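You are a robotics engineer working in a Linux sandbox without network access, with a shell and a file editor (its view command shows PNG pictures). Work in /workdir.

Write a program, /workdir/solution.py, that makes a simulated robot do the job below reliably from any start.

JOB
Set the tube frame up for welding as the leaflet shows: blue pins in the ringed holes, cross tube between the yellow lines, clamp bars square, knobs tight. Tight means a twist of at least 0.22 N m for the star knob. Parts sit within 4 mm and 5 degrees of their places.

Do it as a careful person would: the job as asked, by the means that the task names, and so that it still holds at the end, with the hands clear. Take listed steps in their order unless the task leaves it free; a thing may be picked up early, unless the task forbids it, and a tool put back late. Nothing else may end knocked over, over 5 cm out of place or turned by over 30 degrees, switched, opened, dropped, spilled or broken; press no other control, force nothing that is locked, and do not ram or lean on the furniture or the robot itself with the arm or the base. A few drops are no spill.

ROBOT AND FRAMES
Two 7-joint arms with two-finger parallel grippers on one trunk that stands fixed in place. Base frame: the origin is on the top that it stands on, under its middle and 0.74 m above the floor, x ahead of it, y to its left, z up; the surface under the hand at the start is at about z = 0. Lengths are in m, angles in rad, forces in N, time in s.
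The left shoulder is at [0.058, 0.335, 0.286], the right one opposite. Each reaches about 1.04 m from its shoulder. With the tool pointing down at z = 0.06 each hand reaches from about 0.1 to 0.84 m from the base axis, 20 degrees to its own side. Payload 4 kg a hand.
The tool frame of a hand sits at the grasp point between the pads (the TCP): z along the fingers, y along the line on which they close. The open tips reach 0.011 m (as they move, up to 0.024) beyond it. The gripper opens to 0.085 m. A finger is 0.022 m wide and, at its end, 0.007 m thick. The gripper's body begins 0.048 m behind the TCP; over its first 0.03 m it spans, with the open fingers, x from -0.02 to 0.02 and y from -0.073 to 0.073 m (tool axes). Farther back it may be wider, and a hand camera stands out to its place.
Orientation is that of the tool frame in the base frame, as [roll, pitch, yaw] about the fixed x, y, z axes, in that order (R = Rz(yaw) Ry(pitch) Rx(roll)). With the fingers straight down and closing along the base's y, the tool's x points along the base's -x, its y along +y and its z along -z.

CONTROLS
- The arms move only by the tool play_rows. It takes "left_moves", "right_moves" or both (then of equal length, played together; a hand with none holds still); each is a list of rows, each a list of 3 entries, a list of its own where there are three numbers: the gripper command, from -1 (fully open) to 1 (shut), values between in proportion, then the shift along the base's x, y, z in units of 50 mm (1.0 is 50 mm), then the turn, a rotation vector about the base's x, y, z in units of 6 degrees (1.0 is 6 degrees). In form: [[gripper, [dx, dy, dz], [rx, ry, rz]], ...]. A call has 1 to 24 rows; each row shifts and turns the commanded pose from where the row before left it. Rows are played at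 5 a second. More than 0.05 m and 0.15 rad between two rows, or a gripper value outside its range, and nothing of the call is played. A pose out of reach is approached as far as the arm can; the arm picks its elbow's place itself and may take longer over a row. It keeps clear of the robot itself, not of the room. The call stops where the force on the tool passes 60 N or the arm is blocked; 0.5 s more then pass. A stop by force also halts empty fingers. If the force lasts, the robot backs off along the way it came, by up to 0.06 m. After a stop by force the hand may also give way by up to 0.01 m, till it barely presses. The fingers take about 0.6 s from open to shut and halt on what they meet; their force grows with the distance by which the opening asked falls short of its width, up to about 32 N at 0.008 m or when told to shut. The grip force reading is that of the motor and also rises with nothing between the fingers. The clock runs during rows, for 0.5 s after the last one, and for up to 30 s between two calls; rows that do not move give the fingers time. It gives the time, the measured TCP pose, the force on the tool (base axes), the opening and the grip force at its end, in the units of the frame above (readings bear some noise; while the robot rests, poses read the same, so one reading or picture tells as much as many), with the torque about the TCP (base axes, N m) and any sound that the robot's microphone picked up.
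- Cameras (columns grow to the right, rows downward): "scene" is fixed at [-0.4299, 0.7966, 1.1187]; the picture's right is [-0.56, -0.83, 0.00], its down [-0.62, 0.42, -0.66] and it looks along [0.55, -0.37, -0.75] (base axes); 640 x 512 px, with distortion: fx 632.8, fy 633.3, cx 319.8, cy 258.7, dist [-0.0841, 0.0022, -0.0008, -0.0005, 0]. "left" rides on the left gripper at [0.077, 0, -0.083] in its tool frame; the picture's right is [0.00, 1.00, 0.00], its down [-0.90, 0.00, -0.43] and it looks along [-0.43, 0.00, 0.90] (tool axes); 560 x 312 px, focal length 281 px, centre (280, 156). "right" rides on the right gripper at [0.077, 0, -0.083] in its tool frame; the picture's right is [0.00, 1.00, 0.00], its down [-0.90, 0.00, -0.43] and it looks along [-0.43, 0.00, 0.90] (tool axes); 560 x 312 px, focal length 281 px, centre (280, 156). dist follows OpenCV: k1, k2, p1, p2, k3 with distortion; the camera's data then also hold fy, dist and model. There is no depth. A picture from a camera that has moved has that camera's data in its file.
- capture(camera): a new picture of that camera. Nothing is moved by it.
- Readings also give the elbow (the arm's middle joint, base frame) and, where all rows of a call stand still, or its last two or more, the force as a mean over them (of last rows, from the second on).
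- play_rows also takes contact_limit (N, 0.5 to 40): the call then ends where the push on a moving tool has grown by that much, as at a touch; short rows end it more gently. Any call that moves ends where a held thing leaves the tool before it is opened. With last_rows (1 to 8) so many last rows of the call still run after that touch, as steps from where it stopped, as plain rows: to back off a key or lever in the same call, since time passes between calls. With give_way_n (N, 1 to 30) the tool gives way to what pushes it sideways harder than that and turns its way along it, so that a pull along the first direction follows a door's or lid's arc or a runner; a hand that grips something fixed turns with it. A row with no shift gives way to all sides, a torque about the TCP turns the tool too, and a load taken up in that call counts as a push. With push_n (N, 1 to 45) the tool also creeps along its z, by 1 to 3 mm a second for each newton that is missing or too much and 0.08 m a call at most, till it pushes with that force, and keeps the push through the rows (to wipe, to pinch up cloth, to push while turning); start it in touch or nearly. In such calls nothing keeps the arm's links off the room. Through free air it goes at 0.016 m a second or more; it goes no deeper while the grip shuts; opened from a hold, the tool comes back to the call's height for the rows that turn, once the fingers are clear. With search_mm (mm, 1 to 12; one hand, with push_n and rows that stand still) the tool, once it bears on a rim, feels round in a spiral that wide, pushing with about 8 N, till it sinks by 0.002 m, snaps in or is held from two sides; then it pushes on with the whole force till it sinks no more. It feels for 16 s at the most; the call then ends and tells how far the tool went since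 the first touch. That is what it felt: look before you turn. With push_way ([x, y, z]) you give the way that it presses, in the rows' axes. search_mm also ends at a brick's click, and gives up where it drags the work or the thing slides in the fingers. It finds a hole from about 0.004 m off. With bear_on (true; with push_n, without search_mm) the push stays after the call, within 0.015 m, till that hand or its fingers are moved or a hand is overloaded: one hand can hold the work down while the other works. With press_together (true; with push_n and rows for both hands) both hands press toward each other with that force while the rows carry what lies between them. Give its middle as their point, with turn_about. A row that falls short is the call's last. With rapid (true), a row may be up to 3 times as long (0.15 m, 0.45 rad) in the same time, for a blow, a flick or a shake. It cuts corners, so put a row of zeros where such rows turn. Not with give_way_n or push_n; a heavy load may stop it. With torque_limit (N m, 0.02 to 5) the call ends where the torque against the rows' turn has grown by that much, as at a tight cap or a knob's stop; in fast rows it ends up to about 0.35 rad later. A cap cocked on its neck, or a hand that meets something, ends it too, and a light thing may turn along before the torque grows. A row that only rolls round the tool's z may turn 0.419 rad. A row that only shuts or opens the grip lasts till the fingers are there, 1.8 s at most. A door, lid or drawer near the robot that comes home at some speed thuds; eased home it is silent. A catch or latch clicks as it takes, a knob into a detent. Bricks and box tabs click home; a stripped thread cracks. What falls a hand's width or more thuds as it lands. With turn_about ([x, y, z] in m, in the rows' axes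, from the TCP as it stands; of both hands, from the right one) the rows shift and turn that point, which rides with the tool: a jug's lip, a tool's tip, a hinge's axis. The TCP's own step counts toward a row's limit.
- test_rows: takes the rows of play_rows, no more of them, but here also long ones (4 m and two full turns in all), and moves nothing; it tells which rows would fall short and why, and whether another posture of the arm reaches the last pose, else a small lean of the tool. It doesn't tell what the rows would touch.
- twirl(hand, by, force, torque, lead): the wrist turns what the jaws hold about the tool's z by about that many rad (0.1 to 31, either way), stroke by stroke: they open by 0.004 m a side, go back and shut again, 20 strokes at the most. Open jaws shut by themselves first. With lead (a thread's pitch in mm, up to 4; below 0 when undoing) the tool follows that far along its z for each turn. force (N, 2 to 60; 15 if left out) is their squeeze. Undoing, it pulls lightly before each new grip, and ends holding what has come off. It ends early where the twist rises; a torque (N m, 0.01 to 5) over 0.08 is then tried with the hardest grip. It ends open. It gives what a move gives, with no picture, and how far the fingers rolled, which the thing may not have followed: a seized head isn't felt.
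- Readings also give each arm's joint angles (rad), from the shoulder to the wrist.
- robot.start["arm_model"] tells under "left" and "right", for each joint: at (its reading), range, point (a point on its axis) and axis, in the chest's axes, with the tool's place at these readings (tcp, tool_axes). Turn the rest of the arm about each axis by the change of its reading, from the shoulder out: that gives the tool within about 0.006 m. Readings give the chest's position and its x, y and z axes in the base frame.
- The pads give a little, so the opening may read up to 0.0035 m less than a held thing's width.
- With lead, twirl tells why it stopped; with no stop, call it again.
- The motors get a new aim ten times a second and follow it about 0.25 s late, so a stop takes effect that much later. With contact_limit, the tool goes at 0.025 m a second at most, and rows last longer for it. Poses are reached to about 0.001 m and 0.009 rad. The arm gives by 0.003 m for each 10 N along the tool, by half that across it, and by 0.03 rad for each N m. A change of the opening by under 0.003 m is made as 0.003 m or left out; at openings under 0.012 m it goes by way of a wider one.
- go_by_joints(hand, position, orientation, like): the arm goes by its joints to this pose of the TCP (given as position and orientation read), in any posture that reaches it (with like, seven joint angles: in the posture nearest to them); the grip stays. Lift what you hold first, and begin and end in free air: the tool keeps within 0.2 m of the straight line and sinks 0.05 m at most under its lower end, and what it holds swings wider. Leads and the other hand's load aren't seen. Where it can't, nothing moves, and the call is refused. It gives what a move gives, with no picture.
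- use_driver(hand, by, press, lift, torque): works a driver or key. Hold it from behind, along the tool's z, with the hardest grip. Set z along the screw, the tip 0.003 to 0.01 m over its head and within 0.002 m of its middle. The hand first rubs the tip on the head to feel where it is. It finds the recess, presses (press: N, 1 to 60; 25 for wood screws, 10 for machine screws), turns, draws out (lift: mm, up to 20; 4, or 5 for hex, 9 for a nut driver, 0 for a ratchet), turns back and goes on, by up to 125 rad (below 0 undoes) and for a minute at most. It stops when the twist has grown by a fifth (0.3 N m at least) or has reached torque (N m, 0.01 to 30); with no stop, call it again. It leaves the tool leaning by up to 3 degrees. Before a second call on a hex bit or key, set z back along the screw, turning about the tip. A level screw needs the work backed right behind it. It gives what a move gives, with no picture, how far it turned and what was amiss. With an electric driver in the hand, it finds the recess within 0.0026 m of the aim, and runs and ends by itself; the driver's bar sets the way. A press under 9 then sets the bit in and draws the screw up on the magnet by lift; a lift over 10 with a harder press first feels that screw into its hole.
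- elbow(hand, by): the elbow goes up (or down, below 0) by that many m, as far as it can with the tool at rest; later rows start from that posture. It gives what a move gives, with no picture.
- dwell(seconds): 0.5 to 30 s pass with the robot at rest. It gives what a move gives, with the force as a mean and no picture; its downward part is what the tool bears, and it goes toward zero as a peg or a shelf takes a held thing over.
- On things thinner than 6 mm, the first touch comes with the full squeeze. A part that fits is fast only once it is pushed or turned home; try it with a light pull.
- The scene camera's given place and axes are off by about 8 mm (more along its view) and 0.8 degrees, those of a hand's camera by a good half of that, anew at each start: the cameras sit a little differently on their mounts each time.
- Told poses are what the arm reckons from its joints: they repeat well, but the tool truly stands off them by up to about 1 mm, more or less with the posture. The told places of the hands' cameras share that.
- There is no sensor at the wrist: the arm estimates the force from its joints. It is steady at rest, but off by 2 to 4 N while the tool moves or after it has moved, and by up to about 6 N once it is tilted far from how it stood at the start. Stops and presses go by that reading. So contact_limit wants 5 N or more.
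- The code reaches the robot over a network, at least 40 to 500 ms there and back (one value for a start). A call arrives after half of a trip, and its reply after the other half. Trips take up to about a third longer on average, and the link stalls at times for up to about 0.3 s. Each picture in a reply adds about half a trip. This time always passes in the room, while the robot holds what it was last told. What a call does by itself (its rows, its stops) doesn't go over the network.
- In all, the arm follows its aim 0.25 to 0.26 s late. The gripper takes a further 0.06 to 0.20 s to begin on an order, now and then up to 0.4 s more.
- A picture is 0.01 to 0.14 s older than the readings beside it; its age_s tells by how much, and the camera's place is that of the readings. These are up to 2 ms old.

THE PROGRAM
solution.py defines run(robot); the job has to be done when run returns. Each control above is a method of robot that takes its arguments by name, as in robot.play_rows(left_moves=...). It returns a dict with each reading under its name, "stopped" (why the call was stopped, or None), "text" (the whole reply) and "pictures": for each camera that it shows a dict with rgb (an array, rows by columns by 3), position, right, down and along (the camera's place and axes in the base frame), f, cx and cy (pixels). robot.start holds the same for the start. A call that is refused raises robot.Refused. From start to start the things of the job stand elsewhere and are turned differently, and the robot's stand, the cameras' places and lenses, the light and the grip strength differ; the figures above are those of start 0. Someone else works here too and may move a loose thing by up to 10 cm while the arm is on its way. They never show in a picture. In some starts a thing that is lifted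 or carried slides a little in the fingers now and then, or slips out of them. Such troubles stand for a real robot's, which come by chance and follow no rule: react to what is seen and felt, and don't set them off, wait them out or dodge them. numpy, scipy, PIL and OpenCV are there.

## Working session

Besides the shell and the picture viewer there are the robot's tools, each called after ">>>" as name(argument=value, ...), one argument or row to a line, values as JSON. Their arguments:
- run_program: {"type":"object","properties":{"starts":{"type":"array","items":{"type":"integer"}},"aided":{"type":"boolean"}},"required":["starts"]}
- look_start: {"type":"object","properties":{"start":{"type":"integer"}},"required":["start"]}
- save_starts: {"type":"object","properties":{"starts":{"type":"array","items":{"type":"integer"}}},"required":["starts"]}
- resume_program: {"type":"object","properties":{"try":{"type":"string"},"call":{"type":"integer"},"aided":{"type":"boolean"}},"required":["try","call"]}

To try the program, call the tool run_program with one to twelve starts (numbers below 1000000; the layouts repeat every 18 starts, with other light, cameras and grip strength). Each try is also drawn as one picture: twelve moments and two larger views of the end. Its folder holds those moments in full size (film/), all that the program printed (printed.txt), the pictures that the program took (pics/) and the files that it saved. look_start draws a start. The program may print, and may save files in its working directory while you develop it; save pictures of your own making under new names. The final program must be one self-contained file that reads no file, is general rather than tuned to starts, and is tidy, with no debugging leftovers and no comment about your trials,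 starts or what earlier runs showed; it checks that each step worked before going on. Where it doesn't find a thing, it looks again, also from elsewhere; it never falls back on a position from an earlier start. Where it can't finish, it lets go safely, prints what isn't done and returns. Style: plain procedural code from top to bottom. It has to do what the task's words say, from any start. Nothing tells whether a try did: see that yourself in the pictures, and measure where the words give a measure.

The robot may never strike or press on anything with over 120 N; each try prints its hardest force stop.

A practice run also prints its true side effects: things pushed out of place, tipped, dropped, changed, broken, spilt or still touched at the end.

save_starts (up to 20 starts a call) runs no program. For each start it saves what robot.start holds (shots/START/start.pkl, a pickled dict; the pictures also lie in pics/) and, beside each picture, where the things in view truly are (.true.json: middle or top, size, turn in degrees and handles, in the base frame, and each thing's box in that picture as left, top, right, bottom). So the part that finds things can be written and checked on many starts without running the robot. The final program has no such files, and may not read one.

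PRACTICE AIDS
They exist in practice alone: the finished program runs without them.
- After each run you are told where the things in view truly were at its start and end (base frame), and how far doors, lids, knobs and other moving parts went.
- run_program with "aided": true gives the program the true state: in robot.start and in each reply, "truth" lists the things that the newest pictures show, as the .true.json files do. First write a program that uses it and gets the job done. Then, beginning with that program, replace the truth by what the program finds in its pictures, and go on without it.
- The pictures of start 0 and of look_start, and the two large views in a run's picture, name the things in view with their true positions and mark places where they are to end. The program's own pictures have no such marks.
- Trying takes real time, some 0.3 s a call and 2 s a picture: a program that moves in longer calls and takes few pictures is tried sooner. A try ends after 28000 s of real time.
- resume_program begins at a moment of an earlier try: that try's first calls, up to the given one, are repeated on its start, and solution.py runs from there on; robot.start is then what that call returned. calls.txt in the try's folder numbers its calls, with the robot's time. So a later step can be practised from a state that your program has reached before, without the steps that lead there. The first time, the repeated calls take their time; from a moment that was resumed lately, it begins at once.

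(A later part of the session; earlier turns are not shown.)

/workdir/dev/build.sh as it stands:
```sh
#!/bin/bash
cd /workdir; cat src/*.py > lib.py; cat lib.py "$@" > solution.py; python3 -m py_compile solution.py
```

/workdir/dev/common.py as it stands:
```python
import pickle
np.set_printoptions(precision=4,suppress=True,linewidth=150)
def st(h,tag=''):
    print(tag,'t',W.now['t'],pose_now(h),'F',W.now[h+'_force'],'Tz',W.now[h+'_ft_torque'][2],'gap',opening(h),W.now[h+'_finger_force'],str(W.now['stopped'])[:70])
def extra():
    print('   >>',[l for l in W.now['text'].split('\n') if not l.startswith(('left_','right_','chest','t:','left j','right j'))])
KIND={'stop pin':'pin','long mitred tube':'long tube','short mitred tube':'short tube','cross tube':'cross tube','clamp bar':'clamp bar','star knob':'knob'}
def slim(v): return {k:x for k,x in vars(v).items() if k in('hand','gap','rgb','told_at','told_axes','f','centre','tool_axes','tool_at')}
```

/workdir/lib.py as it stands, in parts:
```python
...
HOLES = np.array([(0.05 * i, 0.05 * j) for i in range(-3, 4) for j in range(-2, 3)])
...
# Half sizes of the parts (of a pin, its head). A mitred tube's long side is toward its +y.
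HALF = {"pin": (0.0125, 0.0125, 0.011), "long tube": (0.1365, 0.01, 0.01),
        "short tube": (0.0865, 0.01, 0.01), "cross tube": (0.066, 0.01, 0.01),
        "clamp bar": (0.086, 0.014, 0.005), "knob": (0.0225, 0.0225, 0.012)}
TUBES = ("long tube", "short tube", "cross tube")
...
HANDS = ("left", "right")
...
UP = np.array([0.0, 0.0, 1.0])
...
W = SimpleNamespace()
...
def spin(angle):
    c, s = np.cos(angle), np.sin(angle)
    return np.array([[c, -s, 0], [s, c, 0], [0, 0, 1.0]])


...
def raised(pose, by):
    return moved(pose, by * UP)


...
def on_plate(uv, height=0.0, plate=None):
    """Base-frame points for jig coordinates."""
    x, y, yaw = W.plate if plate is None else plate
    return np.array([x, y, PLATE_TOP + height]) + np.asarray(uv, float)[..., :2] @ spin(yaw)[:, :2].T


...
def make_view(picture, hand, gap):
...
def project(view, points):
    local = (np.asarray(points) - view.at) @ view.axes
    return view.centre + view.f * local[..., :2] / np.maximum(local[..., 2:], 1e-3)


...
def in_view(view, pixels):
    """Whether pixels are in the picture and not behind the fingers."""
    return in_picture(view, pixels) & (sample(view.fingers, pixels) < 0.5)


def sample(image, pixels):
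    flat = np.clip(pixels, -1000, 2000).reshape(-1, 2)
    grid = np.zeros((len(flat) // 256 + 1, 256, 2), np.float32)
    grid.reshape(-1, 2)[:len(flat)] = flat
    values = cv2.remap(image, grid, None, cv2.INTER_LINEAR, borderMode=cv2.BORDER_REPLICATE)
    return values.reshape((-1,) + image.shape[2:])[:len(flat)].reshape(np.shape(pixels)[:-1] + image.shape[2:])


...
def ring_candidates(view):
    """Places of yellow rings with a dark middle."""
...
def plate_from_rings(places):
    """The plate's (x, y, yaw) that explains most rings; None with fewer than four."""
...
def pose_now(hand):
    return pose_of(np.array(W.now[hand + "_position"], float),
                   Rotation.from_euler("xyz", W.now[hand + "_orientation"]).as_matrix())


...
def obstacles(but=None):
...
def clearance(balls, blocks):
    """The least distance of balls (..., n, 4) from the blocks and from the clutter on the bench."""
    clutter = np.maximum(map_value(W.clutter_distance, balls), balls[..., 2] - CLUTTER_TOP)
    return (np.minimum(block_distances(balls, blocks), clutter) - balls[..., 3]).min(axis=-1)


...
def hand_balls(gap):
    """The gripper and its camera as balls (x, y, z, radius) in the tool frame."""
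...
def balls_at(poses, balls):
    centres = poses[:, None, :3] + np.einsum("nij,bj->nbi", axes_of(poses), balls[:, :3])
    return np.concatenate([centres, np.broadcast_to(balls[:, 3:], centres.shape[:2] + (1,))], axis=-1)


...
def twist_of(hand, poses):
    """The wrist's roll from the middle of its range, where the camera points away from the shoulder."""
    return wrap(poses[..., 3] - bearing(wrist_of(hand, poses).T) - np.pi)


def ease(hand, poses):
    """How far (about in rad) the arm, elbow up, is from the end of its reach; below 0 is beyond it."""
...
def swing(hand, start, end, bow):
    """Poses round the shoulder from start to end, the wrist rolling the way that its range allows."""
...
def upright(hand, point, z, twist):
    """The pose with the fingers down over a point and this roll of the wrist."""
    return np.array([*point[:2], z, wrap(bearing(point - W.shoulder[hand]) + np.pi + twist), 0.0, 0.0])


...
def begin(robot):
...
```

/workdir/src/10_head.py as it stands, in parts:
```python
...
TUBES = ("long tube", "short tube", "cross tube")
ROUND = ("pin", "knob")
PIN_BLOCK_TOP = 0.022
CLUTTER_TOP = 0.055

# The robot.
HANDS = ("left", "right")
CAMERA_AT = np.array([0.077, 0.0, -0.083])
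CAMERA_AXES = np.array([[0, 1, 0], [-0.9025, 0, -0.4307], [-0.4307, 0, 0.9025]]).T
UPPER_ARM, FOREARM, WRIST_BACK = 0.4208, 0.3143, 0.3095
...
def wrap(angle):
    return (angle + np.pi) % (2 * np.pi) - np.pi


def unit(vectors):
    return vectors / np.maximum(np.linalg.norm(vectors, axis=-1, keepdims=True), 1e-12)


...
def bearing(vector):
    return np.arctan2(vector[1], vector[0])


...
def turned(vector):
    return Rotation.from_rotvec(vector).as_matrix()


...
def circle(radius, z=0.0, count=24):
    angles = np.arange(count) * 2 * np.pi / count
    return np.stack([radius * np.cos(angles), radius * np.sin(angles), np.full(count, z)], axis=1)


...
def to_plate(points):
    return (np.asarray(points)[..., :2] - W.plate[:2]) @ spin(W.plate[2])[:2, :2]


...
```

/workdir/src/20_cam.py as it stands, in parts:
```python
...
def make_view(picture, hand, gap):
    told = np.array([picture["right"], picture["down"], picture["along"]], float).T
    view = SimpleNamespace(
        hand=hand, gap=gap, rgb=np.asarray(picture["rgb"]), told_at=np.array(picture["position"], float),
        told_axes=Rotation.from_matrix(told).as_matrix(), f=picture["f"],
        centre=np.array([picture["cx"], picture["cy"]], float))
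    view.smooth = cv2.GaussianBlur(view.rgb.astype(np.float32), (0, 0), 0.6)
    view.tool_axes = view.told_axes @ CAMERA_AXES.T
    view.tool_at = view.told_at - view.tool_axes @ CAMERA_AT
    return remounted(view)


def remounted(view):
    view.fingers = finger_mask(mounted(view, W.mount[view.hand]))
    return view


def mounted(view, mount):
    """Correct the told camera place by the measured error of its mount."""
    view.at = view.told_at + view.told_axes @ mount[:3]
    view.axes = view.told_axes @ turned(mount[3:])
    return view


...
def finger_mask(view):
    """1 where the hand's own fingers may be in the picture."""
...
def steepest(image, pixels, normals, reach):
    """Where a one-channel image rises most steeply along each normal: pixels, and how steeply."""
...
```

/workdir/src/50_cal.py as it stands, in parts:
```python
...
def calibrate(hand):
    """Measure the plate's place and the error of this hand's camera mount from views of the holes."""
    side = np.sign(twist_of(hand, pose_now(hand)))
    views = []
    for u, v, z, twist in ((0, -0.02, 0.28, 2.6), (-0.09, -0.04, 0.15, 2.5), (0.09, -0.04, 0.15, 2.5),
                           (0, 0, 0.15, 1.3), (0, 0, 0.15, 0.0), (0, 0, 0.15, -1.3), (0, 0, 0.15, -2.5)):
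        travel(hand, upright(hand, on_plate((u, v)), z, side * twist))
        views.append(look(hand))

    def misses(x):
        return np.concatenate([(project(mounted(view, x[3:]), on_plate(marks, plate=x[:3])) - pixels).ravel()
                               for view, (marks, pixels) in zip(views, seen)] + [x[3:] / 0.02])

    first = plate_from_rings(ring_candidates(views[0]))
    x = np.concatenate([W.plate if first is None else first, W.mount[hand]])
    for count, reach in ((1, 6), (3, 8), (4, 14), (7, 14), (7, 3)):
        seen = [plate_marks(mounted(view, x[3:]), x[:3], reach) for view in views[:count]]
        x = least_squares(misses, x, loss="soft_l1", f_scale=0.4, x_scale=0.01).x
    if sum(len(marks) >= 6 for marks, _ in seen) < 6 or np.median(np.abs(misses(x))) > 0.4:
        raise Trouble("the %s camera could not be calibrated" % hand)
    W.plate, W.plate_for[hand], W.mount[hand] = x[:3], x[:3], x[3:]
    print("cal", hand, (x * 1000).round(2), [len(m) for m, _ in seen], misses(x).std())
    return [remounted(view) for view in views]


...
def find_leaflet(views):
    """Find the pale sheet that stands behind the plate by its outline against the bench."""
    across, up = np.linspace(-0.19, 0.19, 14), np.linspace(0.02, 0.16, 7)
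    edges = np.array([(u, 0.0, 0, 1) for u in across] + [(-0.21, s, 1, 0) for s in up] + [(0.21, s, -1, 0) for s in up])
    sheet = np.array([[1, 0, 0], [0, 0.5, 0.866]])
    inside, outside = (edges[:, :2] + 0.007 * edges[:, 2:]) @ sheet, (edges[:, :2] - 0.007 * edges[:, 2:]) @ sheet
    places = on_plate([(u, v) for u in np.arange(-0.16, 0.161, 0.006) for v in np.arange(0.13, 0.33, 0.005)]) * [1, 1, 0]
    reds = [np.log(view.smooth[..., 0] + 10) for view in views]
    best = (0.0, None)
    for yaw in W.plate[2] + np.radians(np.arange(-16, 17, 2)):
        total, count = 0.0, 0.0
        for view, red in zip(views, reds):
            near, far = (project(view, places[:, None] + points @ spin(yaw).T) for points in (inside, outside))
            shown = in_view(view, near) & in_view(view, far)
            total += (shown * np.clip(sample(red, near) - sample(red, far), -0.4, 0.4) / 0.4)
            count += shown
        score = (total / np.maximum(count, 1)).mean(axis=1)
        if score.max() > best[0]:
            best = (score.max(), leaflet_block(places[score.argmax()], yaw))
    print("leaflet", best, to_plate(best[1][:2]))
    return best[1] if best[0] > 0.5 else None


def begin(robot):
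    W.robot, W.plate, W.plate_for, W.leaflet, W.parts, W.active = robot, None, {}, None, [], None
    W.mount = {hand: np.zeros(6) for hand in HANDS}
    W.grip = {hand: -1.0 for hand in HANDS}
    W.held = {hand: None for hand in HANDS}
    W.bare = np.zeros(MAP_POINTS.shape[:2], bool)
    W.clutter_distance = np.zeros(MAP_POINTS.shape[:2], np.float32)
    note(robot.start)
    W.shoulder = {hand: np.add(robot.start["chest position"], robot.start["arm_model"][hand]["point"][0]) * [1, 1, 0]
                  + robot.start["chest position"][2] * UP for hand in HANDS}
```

```bash
cd /workdir; cat runs/010_start20/calls.txt; cat runs/010_start22/calls.txt | tail -5; cat > /tmp/d.py <<'E'
import sys; sys.path.insert(0,'/workdir')
from lib import *
import pickle,json,glob
np.set_printoptions(precision=3,suppress=True,linewidth=200)
class R: pass
for s in (2,8):
    r=R(); r.start=pickle.load(open(f'shots/{s}/start.pkl','rb')); begin(r)
    f=sorted(glob.glob(f'runs/010_start{s+18}/pics/*_right.json'))[-1]; j=json.load(open(f)); print(f,j)
    j['rgb']=cv2.imread(f[:-4]+'png')[...,::-1]
    v=make_view(j,'right',.085); c=ring_candidates(v); print(c); W.plate=plate_from_rings(c); print(W.plate)
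    W.now=dict(W.now); W.now['right_position']=v.tool_at; W.now['right_orientation']=Rotation.from_matrix(v.tool_axes).as_euler('xyz')
    st=pose_now('right'); side=np.sign(twist_of('right',st)); g=upright('right',on_plate((0,-.02)),.28,side*2.6); print(st,g,twist_of('right',st))
    e=np.array([st,g]); print(ease('right',e),clearance(balls_at(e,hand_balls(.085)),obstacles()))
    leg=swing('right',st,raised(g,.07),0); print(leg,ease('right',leg),clearance(balls_at(leg,hand_balls(.085)),obstacles()))
E
python3 /tmp/d.py
```

```text
1 3.8 s play_rows
2 6.0 s play_rows
3 6.1 s capture
4 8.8 s play_rows
5 8.9 s capture
27 57.0 s play_rows
28 57.1 s capture
29 57.4 s test_rows
30 62.9 s play_rows
31 64.6 s play_rows
runs/010_start20/pics/006_right.json {'position': [0.325, 0.1219, 0.3638], 'right': [-0.4108, 0.9117, 0.0044], 'down': [0.8239, 0.3692, 0.4299], 'along': [0.3903, 0.1802, -0.9028], 'f': 281.0, 'cx': 280.0, 'cy': 156.0, 'age_s': 0.124}
[[0.53  0.222]
 [0.545 0.112]
 [0.433 0.277]
 [0.381 0.   ]]
[ 0.406  0.138 -2.543]
[ 0.395  0.154  0.281  0.423 -0.001  0.004] [0.395 0.154 0.28  0.425 0.    0.   ] 2.6018048102840785
[0.318 0.32 ] [0.197 0.196]
[[ 0.395  0.154  0.304  6.707 -0.001  0.003]
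 [ 0.395  0.154  0.327  6.707 -0.     0.001]
 [ 0.395  0.154  0.35   6.708  0.     0.   ]] [0.319 0.279 0.181] [0.219 0.241 0.262]
runs/010_start26/pics/006_right.json {'position': [0.2951, 0.1076, 0.3614], 'right': [-0.4495, 0.8932, 0.0009], 'down': [0.8055, 0.4049, 0.4327], 'along': [0.3862, 0.1952, -0.9015], 'f': 281.0, 'cx': 280.0, 'cy': 156.0, 'age_s': 0.044}
[[ 0.476  0.237]
 [ 0.516  0.137]
 [ 0.373  0.266]
 [ 0.388 -0.006]]
[ 0.378  0.127 -2.301]
[0.364 0.142 0.279 0.466 0.002 0.001] [0.363 0.14  0.28  0.457 0.    0.   ] 2.6085756115105116
[0.311 0.32 ] [0.193 0.194]
[[0.364 0.142 0.303 6.746 0.001 0.001]
 [0.363 0.141 0.326 6.744 0.001 0.   ]
 [0.363 0.14  0.35  6.741 0.    0.   ]] [0.314 0.317 0.294] [0.216 0.228 0.227]
```

View /workdir/runs/010_start22/film.png

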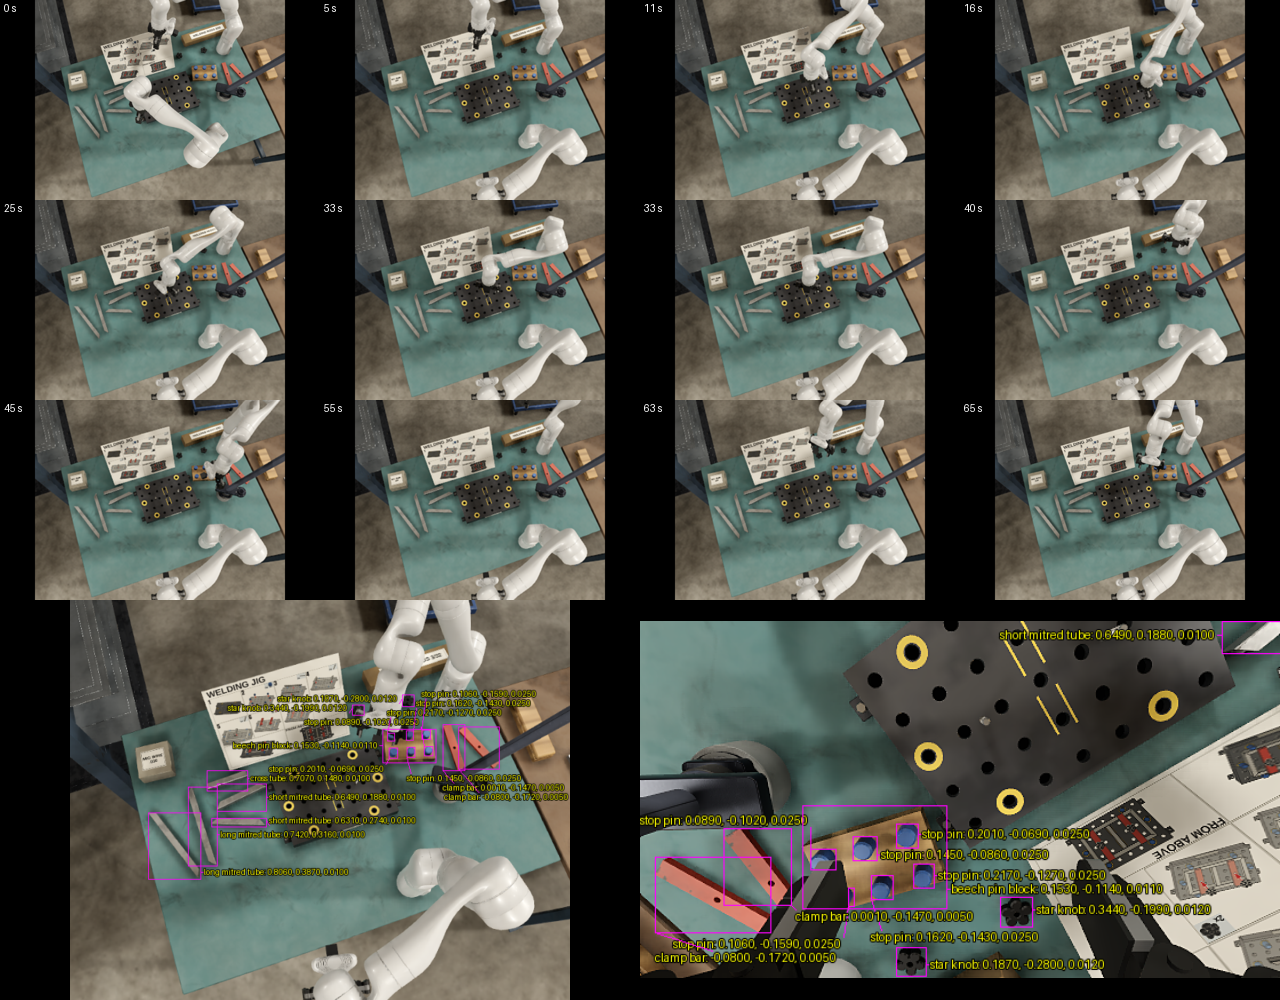

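```bash
cd /workdir; cat > dev/data.py <<'E'
import sys; sys.path.insert(0,'/workdir')
from lib import *
import lib,pickle,glob,time
exec(open('/workdir/dev/common.py').read())
class R: pass
def fat(d):
    v=SimpleNamespace(**d)
    pic={'right':v.told_axes[:,0],'down':v.told_axes[:,1],'along':v.told_axes[:,2],'position':v.told_at,'rgb':v.rgb,'f':v.f,'cx':v.centre[0],'cy':v.centre[1]}
    return make_view(pic,v.hand,v.gap)
def load(run):
    d=pickle.load(open(f'/workdir/runs/{run}/survey.pkl','rb'))
    r=R(); r.start=pickle.load(open('/workdir/shots/0/start.pkl','rb')); begin(r)
    W.leaflet=d['leaflet']; out={}
    for h in HANDS:
        W.plate_for[h],W.mount[h],n,m,vs=d[h]; vs=[fat(v) for v in vs]; out[h]=(vs[:n],vs[n:m],vs[m:])
    W.plate=W.plate_for['right']
    th={(t['name'],tuple(t['centre'])):t for t in d['truth'] if t['name'] in KIND}
    return out,[truth_part(t) for t in th.values()]
def truth_part(t):
    k=KIND[t['name']]; yaw=np.radians(t['yaw']+(90 if k=='clamp bar' else 180 if k in TUBES else 0))
    return SimpleNamespace(kind=k,at=np.array(t['centre'])+(0.008*UP if k=='pin' else 0),axes=spin(yaw))
def sheet(ims,name='a',cols=3):
    ims=[np.ascontiguousarray(i) for i in ims]
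    while len(ims)%cols: ims.append(ims[0]*0)
    cv2.imwrite(f'/workdir/view/{name}.png',np.vstack([np.hstack(ims[k:k+cols]) for k in range(0,len(ims),cols)])[...,::-1])
RUNS=[r.split('/')[-2] for r in sorted(glob.glob('/workdir/runs/01*/survey.pkl'))]
E
python3 - <<'E'
import sys; sys.path.insert(0,'/workdir/dev')
from data import *
ims=[]
for r in RUNS:
    o,t=load(r); print(r,[(len(a),len(b),len(c)) for a,b,c in o.values()])
    ims+=[o['left'][1][0].rgb,o['left'][2][1].rgb]
sheet(ims)
E
```

```text
010_start18 [(7, 4, 5), (8, 3, 6)]
010_start19 [(7, 3, 5), (8, 4, 6)]
010_start21 [(7, 3, 5), (8, 4, 6)]
010_start23 [(7, 3, 5), (8, 5, 6)]
010_start24 [(7, 3, 5), (8, 3, 6)]
010_start25 [(7, 4, 5), (8, 3, 6)]
```

View /workdir/view/a.png

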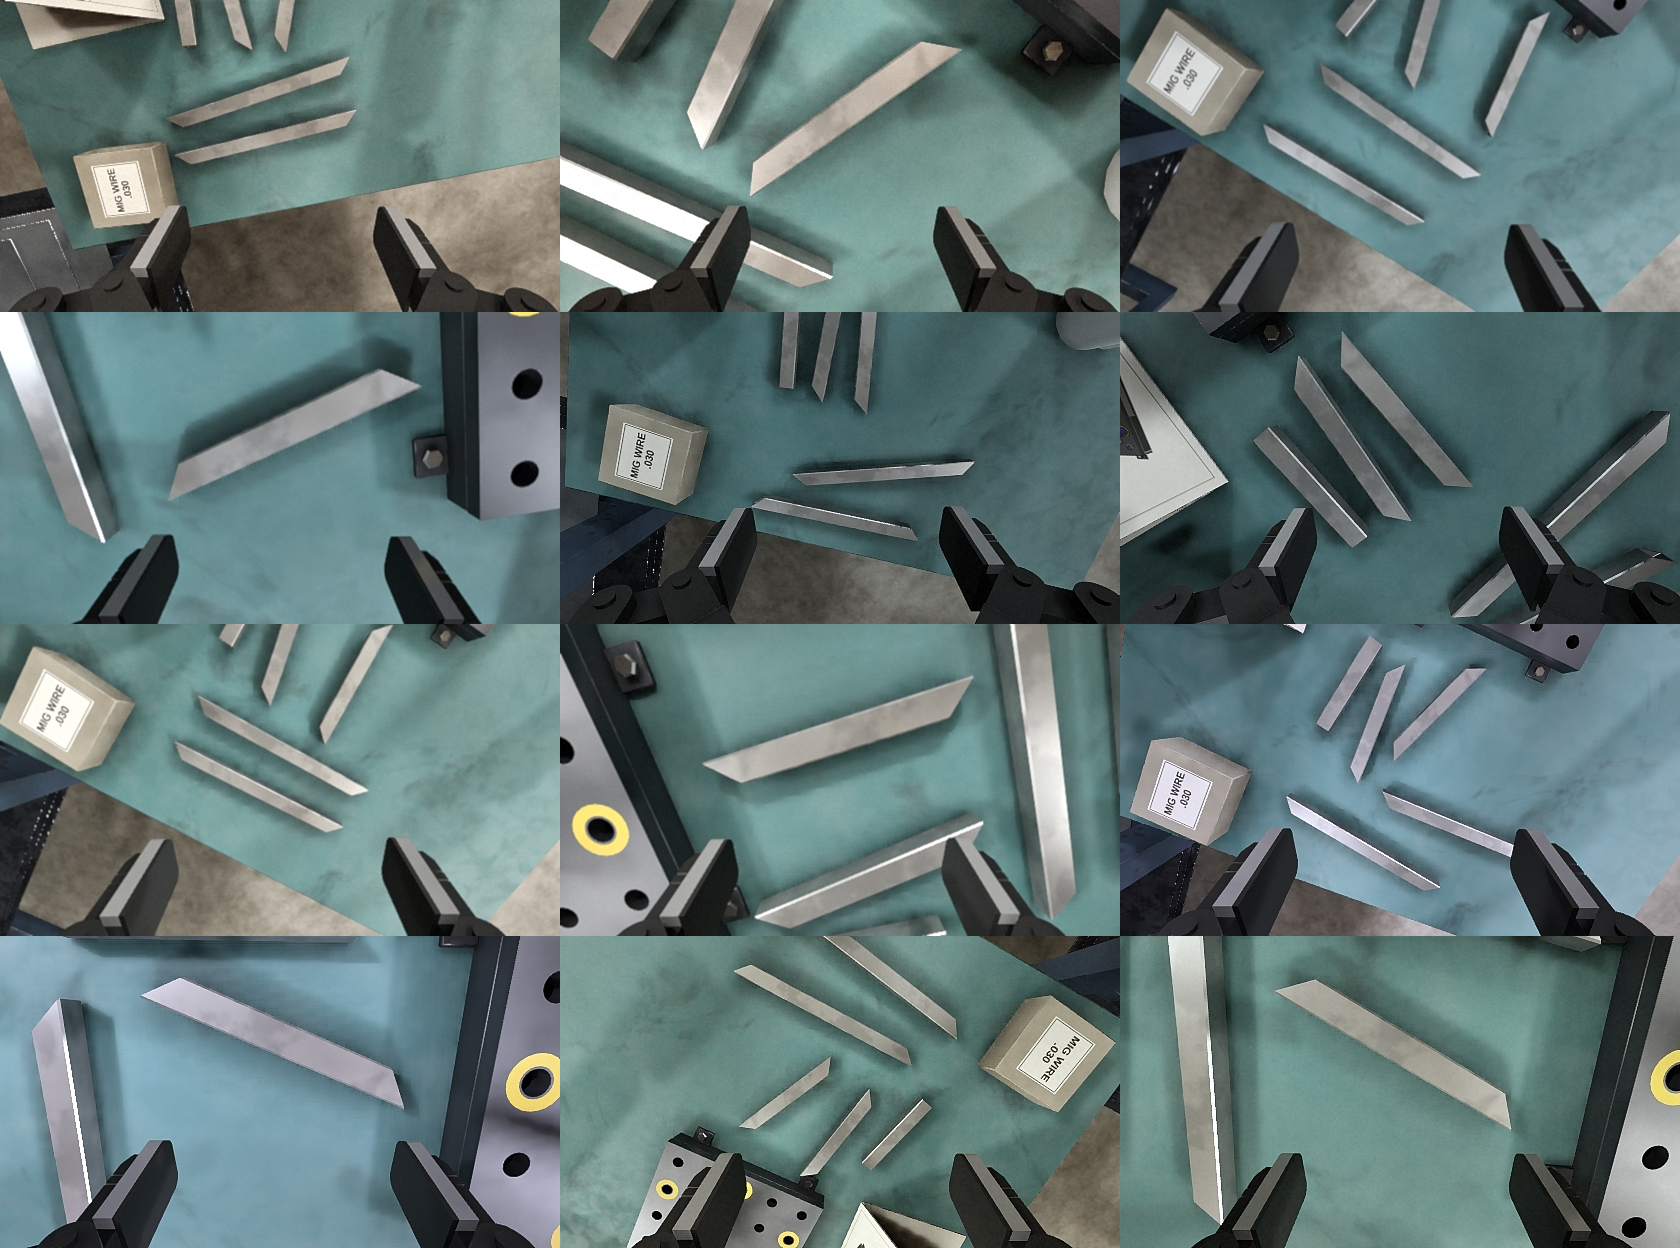

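```bash
cd /workdir
python3 - <<'E'
import sys; sys.path.insert(0,'/workdir/dev')
from data import *
print(cv2.__version__, hasattr(cv2,'createLineSegmentDetector'))
np.set_printoptions(precision=2,suppress=True)
ims=[]
for r in RUNS:
    o,t=load(r)
    for h in HANDS:
        pts=on_plate(HOLES[(HOLES[:,0]<.14)&(HOLES[:,1]<.09)]+.025)
        c=np.vstack([sample(v.smooth,project(v,pts))[in_view(v,project(v,pts))] for v in o[h][0]])
        c=c[np.argsort(c.sum(1))[len(c)//3:]]
        wb=np.median(c/c.mean(1,keepdims=True),axis=0)
        s=f'{r[-2:]} {h[0]} wb {wb} plate {np.quantile(c.mean(1),[0,.5,1])}'
        pts=on_plate([(u,-.17) for u in np.arange(-.15,.16,.03)])*[1,1,0]
        c=np.vstack([sample(v.smooth,project(v,pts))[in_view(v,project(v,pts))] for v in o[h][0]])
        s+=f' bench {np.median(c,axis=0)/wb}'
        for k in (['pin','knob','clamp bar'] if h=='right' else ['long tube']):
            cs=[sample(v.smooth,project(v,p.at+p.axes@[.012 if k!='pin' else 0,0,HALF[k][2]])[None])[0] for p in t if p.kind==k for v in o[h][1]+o[h][2] if in_view(v,project(v,p.at)[None])[0]]
            s+=f' {k} {np.round(np.median(cs,axis=0)/wb)}'
        print(s)
    v=o['right'][2][0]; c=v.smooth/wb if 0 else v.smooth/np.float32(wb)
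    R,G,B=np.moveaxis(c,-1,0)
    g=lambda x:np.repeat(np.clip(x,0,255).astype(np.uint8)[...,None],3,2)
    ims+=[np.clip(c,0,255).astype(np.uint8),g(128+2*(B-G)),g(128+20*(B-G)/np.sqrt(B+G+10))]
sheet(ims[:12])
E
```

```text
4.12.0 True
18 l wb [1.03 0.99 0.98] plate [ 71.55 101.17 190.32] bench [105.68 137.31 132.71] long tube [165. 163. 155.]
18 r wb [1.01 1.   1.  ] plate [ 65.8   79.24 182.74] bench [ 92.7  121.61 118.01] pin [101. 139. 191.] knob [39. 39. 38.] clamp bar [211. 120. 100.]
19 l wb [0.96 0.99 1.05] plate [ 61.49  83.82 164.25] bench [117.16 149.2  144.22] long tube [177. 174. 165.]
19 r wb [0.97 1.01 1.02] plate [ 57.5   73.22 193.31] bench [108.07 140.3  135.57] pin [110. 147. 201.] knob [43. 43. 42.] clamp bar [219. 120. 100.]
21 l wb [0.94 0.99 1.06] plate [ 51.84  68.93 119.09] bench [72.68 96.16 91.96] long tube [125. 121. 113.]
21 r wb [0.94 0.99 1.06] plate [ 50.79  64.41 222.16] bench [ 84.18 111.65 105.62] pin [ 81. 113. 161.] knob [27. 28. 27.] clamp bar [189.  96.  79.]
23 l wb [1.   1.   1.01] plate [ 69.43  84.18 209.04] bench [101.73 130.34 125.74] long tube [178. 173. 163.]
23 r wb [0.99 1.   1.01] plate [ 68.46  82.11 192.63] bench [107.09 137.94 134.15] pin [100. 135. 184.] knob [41. 41. 39.] clamp bar [203. 110.  91.]
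24 l wb [0.97 0.96 1.08] plate [ 70.99  87.   211.38] bench [114.69 147.32 142.11] long tube [177. 174. 164.]
24 r wb [1.01 0.99 1.  ] plate [ 64.61  79.5  163.22] bench [104.77 137.8  132.37] pin [107. 141. 191.] knob [46. 46. 45.] clamp bar [210. 140. 117.]
25 l wb [1.01 1.01 0.98] plate [ 75.3   97.17 185.96] bench [118.69 155.96 153.17] long tube [177. 176. 170.]
25 r wb [1.05 0.99 0.96] plate [ 70.42  86.7  175.45] bench [116.2  149.88 146.83] pin [113. 150. 203.] knob [34. 33. 30.] clamp bar [224. 135. 117.]
```

View /workdir/view/a.png

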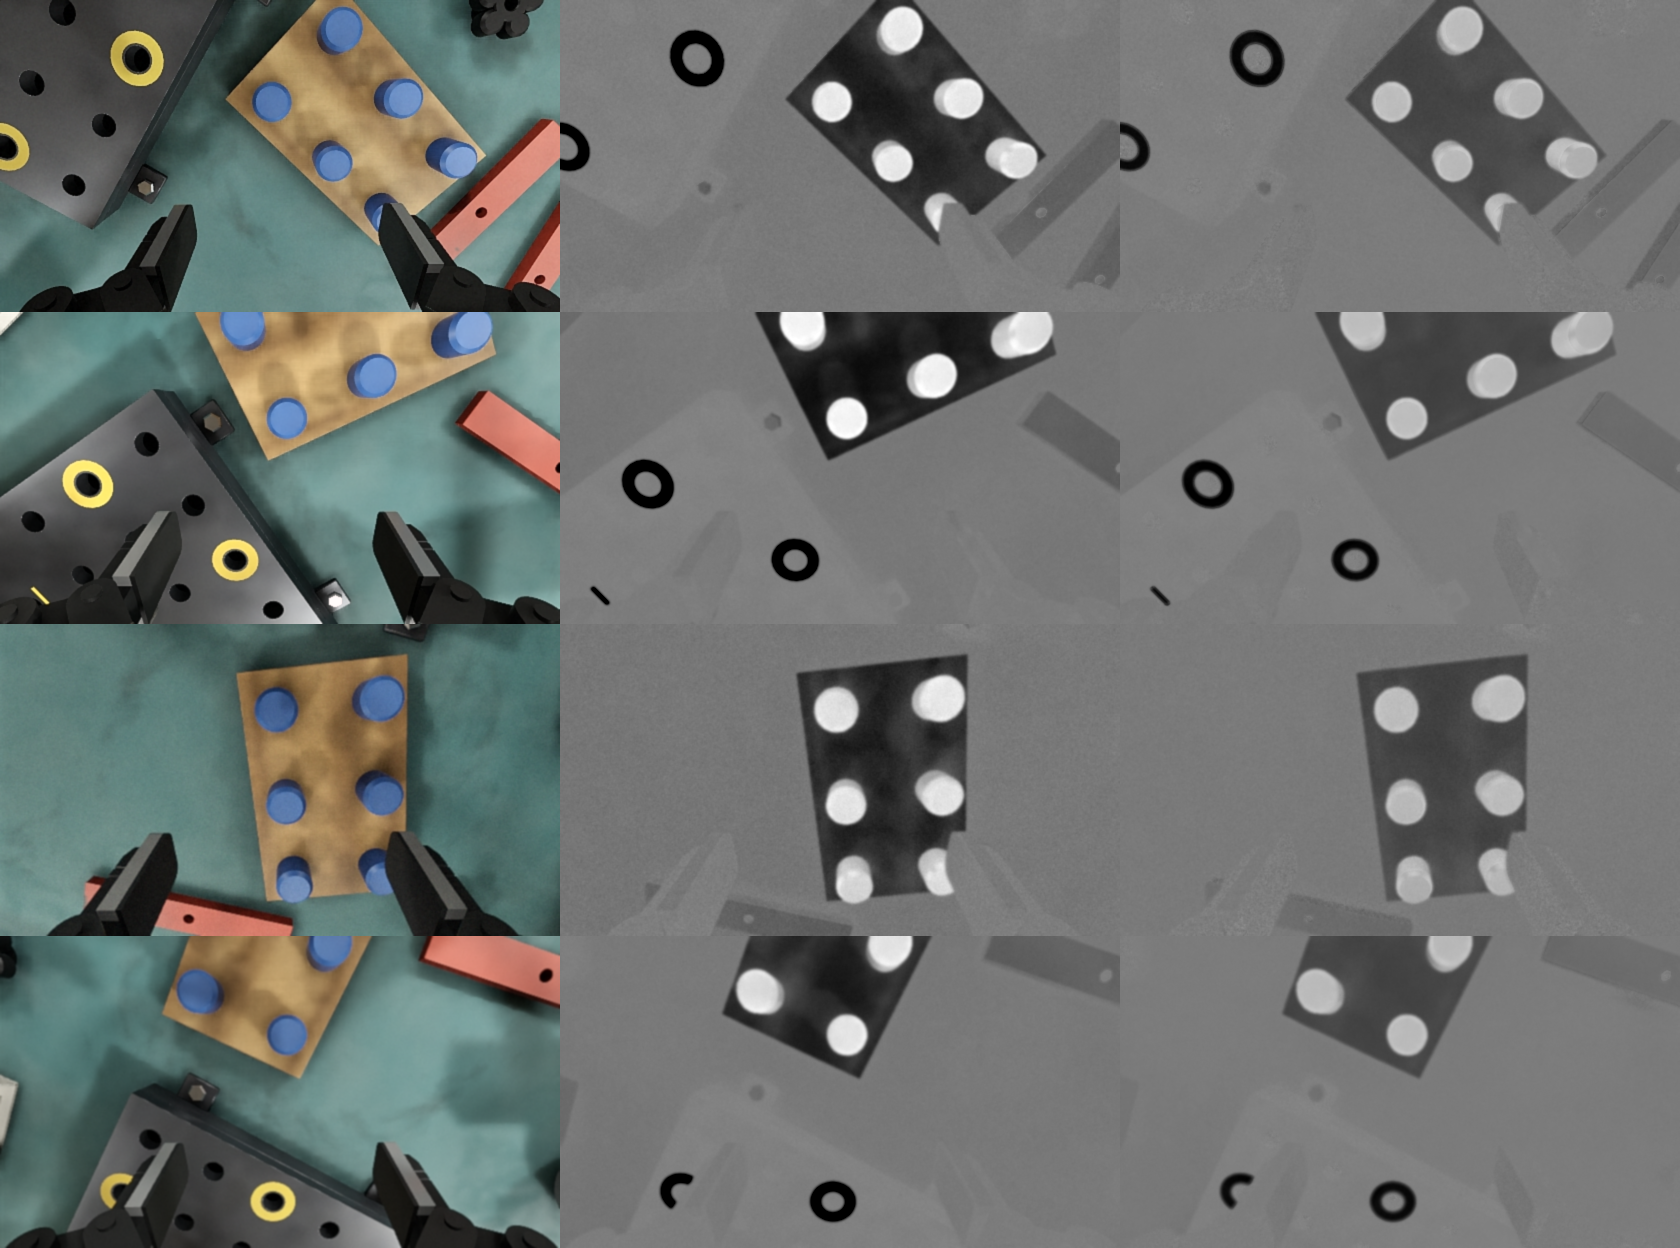

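```bash
cd /workdir; python3 - <<'E'
import re
p='src/20_cam.py'; s=open(p).read()
s=s.replace('''    view.smooth = cv2.GaussianBlur(view.rgb.astype(np.float32), (0, 0), 0.6)
    view.tool_axes''','''    view.tool_axes''')
s=s.replace('''    return remounted(view)


def remounted(view):
    view.fingers = finger_mask(mounted(view, W.mount[view.hand]))
    return view
''','''    return corrected(view)


def corrected(view):
    """Apply the camera's calibration, and work out the tones in which the parts stand out by about 1."""
    view.fingers = finger_mask(mounted(view, W.mount[view.hand]))
    view.smooth = cv2.GaussianBlur(view.rgb.astype(np.float32), (0, 0), 0.6) / W.white[view.hand]
    red, green, blue = np.moveaxis(view.smooth, -1, 0)
    view.tones = {"blue": (blue - green) / np.sqrt(blue + green + 10) / 2.8,
                  "red": (red - 2 * green + blue) / np.sqrt(red + green + 10) / 3.8,
                  "pale": np.sqrt(red + 5) / 2.6, "dark": -np.sqrt(red + green + blue + 15) / 6.0}
    return view
''')
open(p,'w').write(s)
p='src/50_cal.py'; s=open(p).read()
s=s.replace('''    print("cal", hand, (x * 1000).round(2), [len(m) for m, _ in seen], misses(x).std())
    return [remounted(view) for view in views]
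''','''    W.white[hand] = W.white[hand] * plate_colour(views)
    return [corrected(view) for view in views]


def plate_colour(views):
    """The cast of the grey plate between its holes."""
    spots = on_plate(HOLES[(HOLES < HOLES.max(axis=0)).all(axis=1)] + 0.025)
    colours = np.vstack([sample(view.smooth, project(view, spots))[in_view(view, project(view, spots))] for view in views])
    colours = colours[colours.sum(axis=1) >= np.quantile(colours.sum(axis=1), 0.33)]
    return np.median(colours / colours.mean(axis=1, keepdims=True), axis=0)
''')
s=s.replace('''    print("leaflet", best, to_plate(best[1][:2]))\n''','')
s=s.replace('''    W.grip = {hand''','''    W.white = {hand: np.ones(3, np.float32) for hand in HANDS}
    W.grip = {hand''')
open(p,'w').write(s)
p='dev/data.py'; s=open(p).read()
s=s.replace("vs=[fat(v) for v in vs]; out","vs=[fat(v) for v in vs]; W.plate=W.plate_for[h]; W.white[h]=plate_colour(vs[:7]); vs=[corrected(v) for v in vs]; out")
s=s.replace("return SimpleNamespace(kind=k,at=np.array(t['centre'])+(0.008*UP if k=='pin' else 0),axes=spin(yaw))","return new_part(k,np.array(t['centre'])+(0.008*UP if k=='pin' else 0),spin(yaw))")
s+='''
def draw(v,parts,scale=1):
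    im=cv2.resize(v.rgb,None,fx=scale,fy=scale,interpolation=cv2.INTER_CUBIC)
    for p in parts:
        pts,px,n,tone,shown=outline(p,v,hiders(p,v))
        for q,s in zip(px,shown):
            if s: cv2.circle(im,tuple(np.round(((q+.5)*scale-.5)*16).astype(int)),12,(255,255,0) if p.quality>.8 else (255,0,255),-1,cv2.LINE_AA,4)
    return im
'''
open(p,'w').write(s)
E
cat > src/25_parts.py <<'E'


# ---------------------------------------------------------------- the parts' shapes

def new_part(kind, at, axes):
    return SimpleNamespace(kind=kind, at=np.array(at, float), axes=np.array(axes, float), quality=0.0, shown=0.0)


def rings(*sizes, at=(0.0, 0.0, 0.0), count=20):
    return np.vstack([circle(radius, z, count) for radius, z in sizes]) + at


def bar_corners(kind):
    length, width, height = HALF[kind]
    cut = 2 * width if kind in MITRED else 0.0
    return np.array([(x * (length - cut * (y < 0)), y * width, z * height)
                     for z in (1, -1) for x, y in ((1, 1), (-1, 1), (-1, -1), (1, -1))])


# Each part as convex pieces.
PIECES = {kind: [bar_corners(kind)] for kind in TUBES + ("clamp bar",)}
PIECES["pin"] = [rings((0.0125, -0.011), (0.0125, 0.009), (0.0105, 0.011)), rings((0.008, -0.011), (0.008, -0.0255), (0.0065, -0.027))]
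PIECES["knob"] = [rings((0.0115, -0.012), (0.0115, 0.012))] + [
    rings((0.0072, -0.001), (0.008, 0.0003), (0.008, 0.0107), (0.0072, 0.012), at=at, count=14) for at in circle(0.0145, count=5)]


def corners_of(part, piece=None):
    return part.at + (np.vstack(PIECES[part.kind]) if piece is None else piece) @ part.axes.T


def is_upright(part):
    return part.axes[2, 2] > 0.97


def in_pin_block(part):
    return part.kind == "pin" and is_upright(part) and abs(part.at[2] - 0.011 - PIN_BLOCK_TOP) < 0.003


def is_held(part):
    return part.at[2] > 0.11 or any(held is part for held in W.held.values())


def top_face(part):
    """The corners, in order, of the side of a tube or bar that faces up most."""
    corners = PIECES[part.kind][0]
    k = 1 + np.argmax(np.abs(part.axes[2, 1:]))
    face = corners[corners[:, k] * part.axes[2, k] > 0]
    return face[np.argsort(np.arctan2(face[:, 3 - k] / HALF[part.kind][3 - k], face[:, 0]))]


def showing(part):
    """The pieces whose outlines can be seen, each with its tone. Of a shiny tube that is the top alone."""
    if part.kind in TUBES:
        return [(top_face(part), "pale")]
    pieces = [(piece, TONE[part.kind]) for piece in PIECES[part.kind]]
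    if part.kind == "clamp bar" and is_upright(part):
        return pieces + [(circle(0.005, 0.005, 16), "dark")]
    return pieces[:1] if part.kind == "pin" and is_upright(part) else pieces


def hull_of(pixels):
    """The convex outline of pixels: the numbers of its corners and the outward normals of its sides."""
    order = cv2.convexHull(pixels.astype(np.float32), returnPoints=False)[:, 0]
    sides = pixels[np.roll(order, -1)] - pixels[order]
    return order, unit(sides[:, ::-1] * [1, -1])


def outside_by(corners, pixels):
    """How far pixels are outside the convex outline of corners."""
    order, normals = hull_of(corners)
    return (pixels @ normals.T - np.sum(corners[order] * normals, axis=1)).max(axis=-1)


def hiders(part, view):
    """The other known parts close to this one in the picture, as (pixels of their corners, top)."""
    own, near = project(view, corners_of(part)), []
    for other in W.parts:
        corners = corners_of(other)
        pixels = project(view, corners)
        if not same_part(part, other) and (pixels.min(axis=0) < own.max(axis=0) + 8).all() and (
                pixels.max(axis=0) > own.min(axis=0) - 8).all():
            near.append((pixels, corners[:, 2].max()))
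    return near


def same_part(part, other):
    return part.kind == other.kind and np.linalg.norm(part.at - other.at) < 0.016


def outline(part, view, hidden_by):
    """Samples along a part's outline in a view: points, pixels, outward normals, tones, and which ones show."""
    pieces = [(corners_of(part, piece), tone) for piece, tone in showing(part)]
    drawn = [project(view, corners) for corners, _ in pieces]
    samples = []
    for k, (corners, tone) in enumerate(pieces):
        order, normals = hull_of(drawn[k])
        after = np.roll(order, -1)
        counts = np.clip(np.linalg.norm(drawn[k][after] - drawn[k][order], axis=1) / 2.5, 1, 14).astype(int)
        side = np.repeat(np.arange(len(order)), counts)
        share = (np.arange(len(side)) - (np.cumsum(counts) - counts)[side] + 1) / (counts[side] + 1)
        points = corners[order][side] + share[:, None] * (corners[after] - corners[order])[side]
        pixels = project(view, points)
        free = np.ones(len(points), bool)
        for j, (_, other_tone) in enumerate(pieces):
            if j != k and other_tone == tone:
                free &= outside_by(drawn[j], pixels) > 0.7
        samples.append((points[free], pixels[free], normals[side][free], np.full(free.sum(), tone)))
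    points, pixels, normals, tones = (np.concatenate(column) for column in zip(*samples))
    shown = in_view(view, pixels + 2 * normals)
    for corners, top in hidden_by:
        shown &= (points[:, 2] > top + 0.003) | (outside_by(corners, pixels) > 2.5)
    return points, pixels, normals, tones, shown


def outline_misses(part, view, hidden_by, reach):
    """For the outline's samples that show: how the pose moves them, how far off the picture's edge is
    (in m at the part), and how clear that edge is; also the share of the outline that shows."""
    points, pixels, normals, tones, shown = outline(part, view, hidden_by)
    points, pixels, normals, tones = points[shown], pixels[shown], normals[shown], tones[shown]
    local = (points - view.at) @ view.axes
    pixel_size = np.linalg.norm(part.at - view.at) / view.f
    miss, clear = np.zeros((2, len(points)))
    for tone in set(tones):
        some = tones == tone
        found, slope = steepest(view.tones[tone], pixels[some], -normals[some], np.ceil(max(2, reach / pixel_size)))
        miss[some], clear[some] = np.sum((found - pixels[some]) * normals[some], axis=1), np.clip(slope / 0.08 - 0.2, 0, 1)
    push = np.column_stack([normals, -np.sum(normals * local[:, :2], axis=1) / local[:, 2]]) @ view.axes.T
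    push *= (view.f / local[:, 2])[:, None]
    tolerance = 0.7 + 0.0007 / pixel_size
    return np.hstack([push, np.cross(points - part.at, push)]) / tolerance, miss / tolerance, clear, shown.mean()


def fitted(part, views, freedom, reaches=(0.006, 0.003, 0.002), frame=np.eye(3)):
    """A copy of the part, moved to match its outline in the views.

    freedom tells how far it may be off: three shifts and three turns, along the axes of frame.
    """
    part, total = new_part(part.kind, part.at, part.axes), np.zeros(6)
    views = [view for view in views if in_view(view, project(view, np.linspace(*corners_of(part)[:2], 9))).any()
             or in_view(view, project(view, part.at[None])).any()]
    hidden = [hiders(part, view) for view in views]
    stiffness, both = np.diag(1 / np.square(np.maximum(freedom, 1e-7))), np.kron(np.eye(2), frame)
    for reach in (*reaches, 0.002) if views else ():
        rows, misses, clears, shares = zip(*[outline_misses(part, view, hidden_by, reach)
                                             for view, hidden_by in zip(views, hidden)])
        rows, misses, clears, step = np.vstack(rows) @ both, np.concatenate(misses), np.concatenate(clears), np.zeros(6)
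        for scale in (reach / 0.001, reach / 0.002, 0.6, 0.6):
            weight = clears / (1 + ((misses - rows @ step) / scale) ** 2) ** 2
            step = np.linalg.solve(rows.T * weight @ rows + stiffness, rows.T * weight @ misses - stiffness @ total)
        total += step
        part.at, part.axes = part.at + frame @ step[:3], turned(frame @ step[3:]) @ part.axes
        part.quality = np.sum(clears * (np.abs(misses - rows @ step) < 1)) / max(len(misses), 12)
        part.shown = max(shares)
    return part
E
python3 - <<'E'
p='/workdir/src/10_head.py'; s=open(p).read()
s=s.replace('''ROUND = ("pin", "knob")
''','''MITRED = TUBES[:2]
ROUND = ("pin", "knob")
TONE = {"pin": "blue", "clamp bar": "red", "knob": "dark", **{kind: "pale" for kind in TUBES}}
''').replace('''CLUTTER_TOP = 0.055
''','''CLUTTER_TOP = 0.055

# How far a part's pose may be off in a fit: three shifts, three turns.
FLAT = (0.01, 0.01, 0, 0, 0, 0.3)
FREE = (0.01, 0.01, 0.01, 0.2, 0.2, 0.3)
''')
open(p,'w').write(s)
E
dev/build.sh; cat > dev/f1.py <<'E'
import sys; sys.path.insert(0,'/workdir/dev')
from data import *
np.set_printoptions(precision=1,suppress=True)
rng=np.random.default_rng(0); ims=[]; E={}
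for r in RUNS:
    o,t=load(r); W.parts=t; fits=[]
    for p in t:
        h='left' if p.kind in TUBES else 'right'; vs=o[h][1]+o[h][2]
        q=new_part(p.kind,p.at+rng.normal(0,.002,3)*[1,1,0],spin(rng.normal(0,.03))@p.axes)
        t0=time.time(); a=fitted(q,vs,FLAT); dt=time.time()-t0; b=fitted(a,vs,FREE); fits.append(a)
        e=p.axes.T@(a.at-p.at)*1000; dy=np.degrees(wrap(bearing(a.axes[:,0])-bearing(p.axes[:,0])))
        E.setdefault(p.kind,[]).append([*e[:2],dy*(p.kind!='pin'),a.quality*100,a.shown*100,*((b.at-a.at)*1000),*np.degrees(b.axes[2,:2]),b.quality*100,dt*1000])
    ims+=[draw(o['right'][2][0],fits),draw(o['right'][2][-1],fits),draw(o['left'][2][1],fits)]
for k,e in E.items():
    e=np.array(e); print(k); print(' mean',e.mean(0)); print(' std ',e.std(0)); print(' min ',e.min(0)); print(' max ',e.max(0))
sheet(ims[:12])
E
python3 dev/f1.py
```

```text
pin
 mean [ -0.1  -0.1   0.   97.2 100.   -0.   -0.    0.   -0.1   0.   97.3  17. ]
 std  [0.5 0.4 0.  4.9 0.  0.1 0.1 0.4 1.  0.7 5.  3.1]
 min  [ -1.   -1.    0.   82.1 100.   -0.2  -0.2  -0.6  -3.2  -1.3  81.5  11.5]
 max  [  1.    0.7   0.  100.  100.    0.1   0.2   0.6   2.    1.3 100.   23.8]
long tube
 mean [  0.5   0.3   0.1  91.3 100.   -0.    0.2  -0.5   0.1  -1.5  95.2  18.1]
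 std  [1.  0.6 0.5 6.3 0.  0.5 0.3 0.7 0.3 1.2 3.2 5.4]
 min  [ -1.4  -0.9  -0.6  76.8 100.   -1.2  -0.4  -1.9  -0.3  -4.6  88.5   8.9]
 max  [  1.8   1.2   0.7  97.9 100.    0.8   0.7   0.4   0.7  -0.2  99.   24. ]
short tube
 mean [  0.2  -0.2  -0.1  96.1 100.    0.2  -0.1  -0.5  -0.2  -2.1  97.9  19.1]
 std  [0.5 0.7 0.4 1.6 0.  0.4 0.2 0.5 0.5 2.1 1.5 3.1]
 min  [ -0.7  -1.8  -0.6  93.2 100.   -0.4  -0.6  -1.3  -0.8  -8.3  95.7  14. ]
 max  [  1.    0.9   0.8  98.5 100.    1.3   0.2   0.3   0.7   0.1 100.   23.9]
clamp bar
 mean [ -0.1   0.1  -0.1  88.9 100.   -0.1  -0.    0.2   0.3   1.   89.5  26.6]
 std  [0.4 0.3 0.3 8.3 0.  0.2 0.2 0.6 0.5 2.6 8.1 5.6]
 min  [ -0.6  -0.6  -0.6  73.2 100.   -0.6  -0.3  -0.6  -0.7  -2.7  72.8  16.6]
 max  [  0.8   0.4   0.4  99.8 100.    0.3   0.3   1.2   1.1   5.6 100.   35.5]
cross tube
 mean [ -0.    0.7   0.2  96.3 100.    0.2  -0.1  -0.4  -0.3  -1.1  98.1  15.5]
 std  [0.3 0.8 0.2 3.5 0.  0.2 0.2 0.2 0.8 1.6 1.6 3.1]
 min  [ -0.5  -0.8  -0.2  89.6 100.   -0.   -0.5  -0.9  -1.4  -3.6  94.8  10.6]
 max  [  0.3   1.8   0.6  99.5 100.    0.6   0.2  -0.1   0.8   0.7  99.5  20.2]
knob
 mean [ -1.6   0.1  -0.   90.3 100.    0.   -0.2  -0.9   0.6   0.2  92.8  49.8]
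 std  [ 0.5  0.4  0.4  6.9  0.   0.2  0.2  0.8  1.8  1.9  6.5 12.2]
 min  [ -2.3  -0.5  -0.7  75.5 100.   -0.4  -0.7  -2.   -3.   -2.7  76.9  31.7]
 max  [ -0.9   0.9   0.4  98.4 100.    0.4   0.    1.5   3.3   4.1  99.1  70.3]
```

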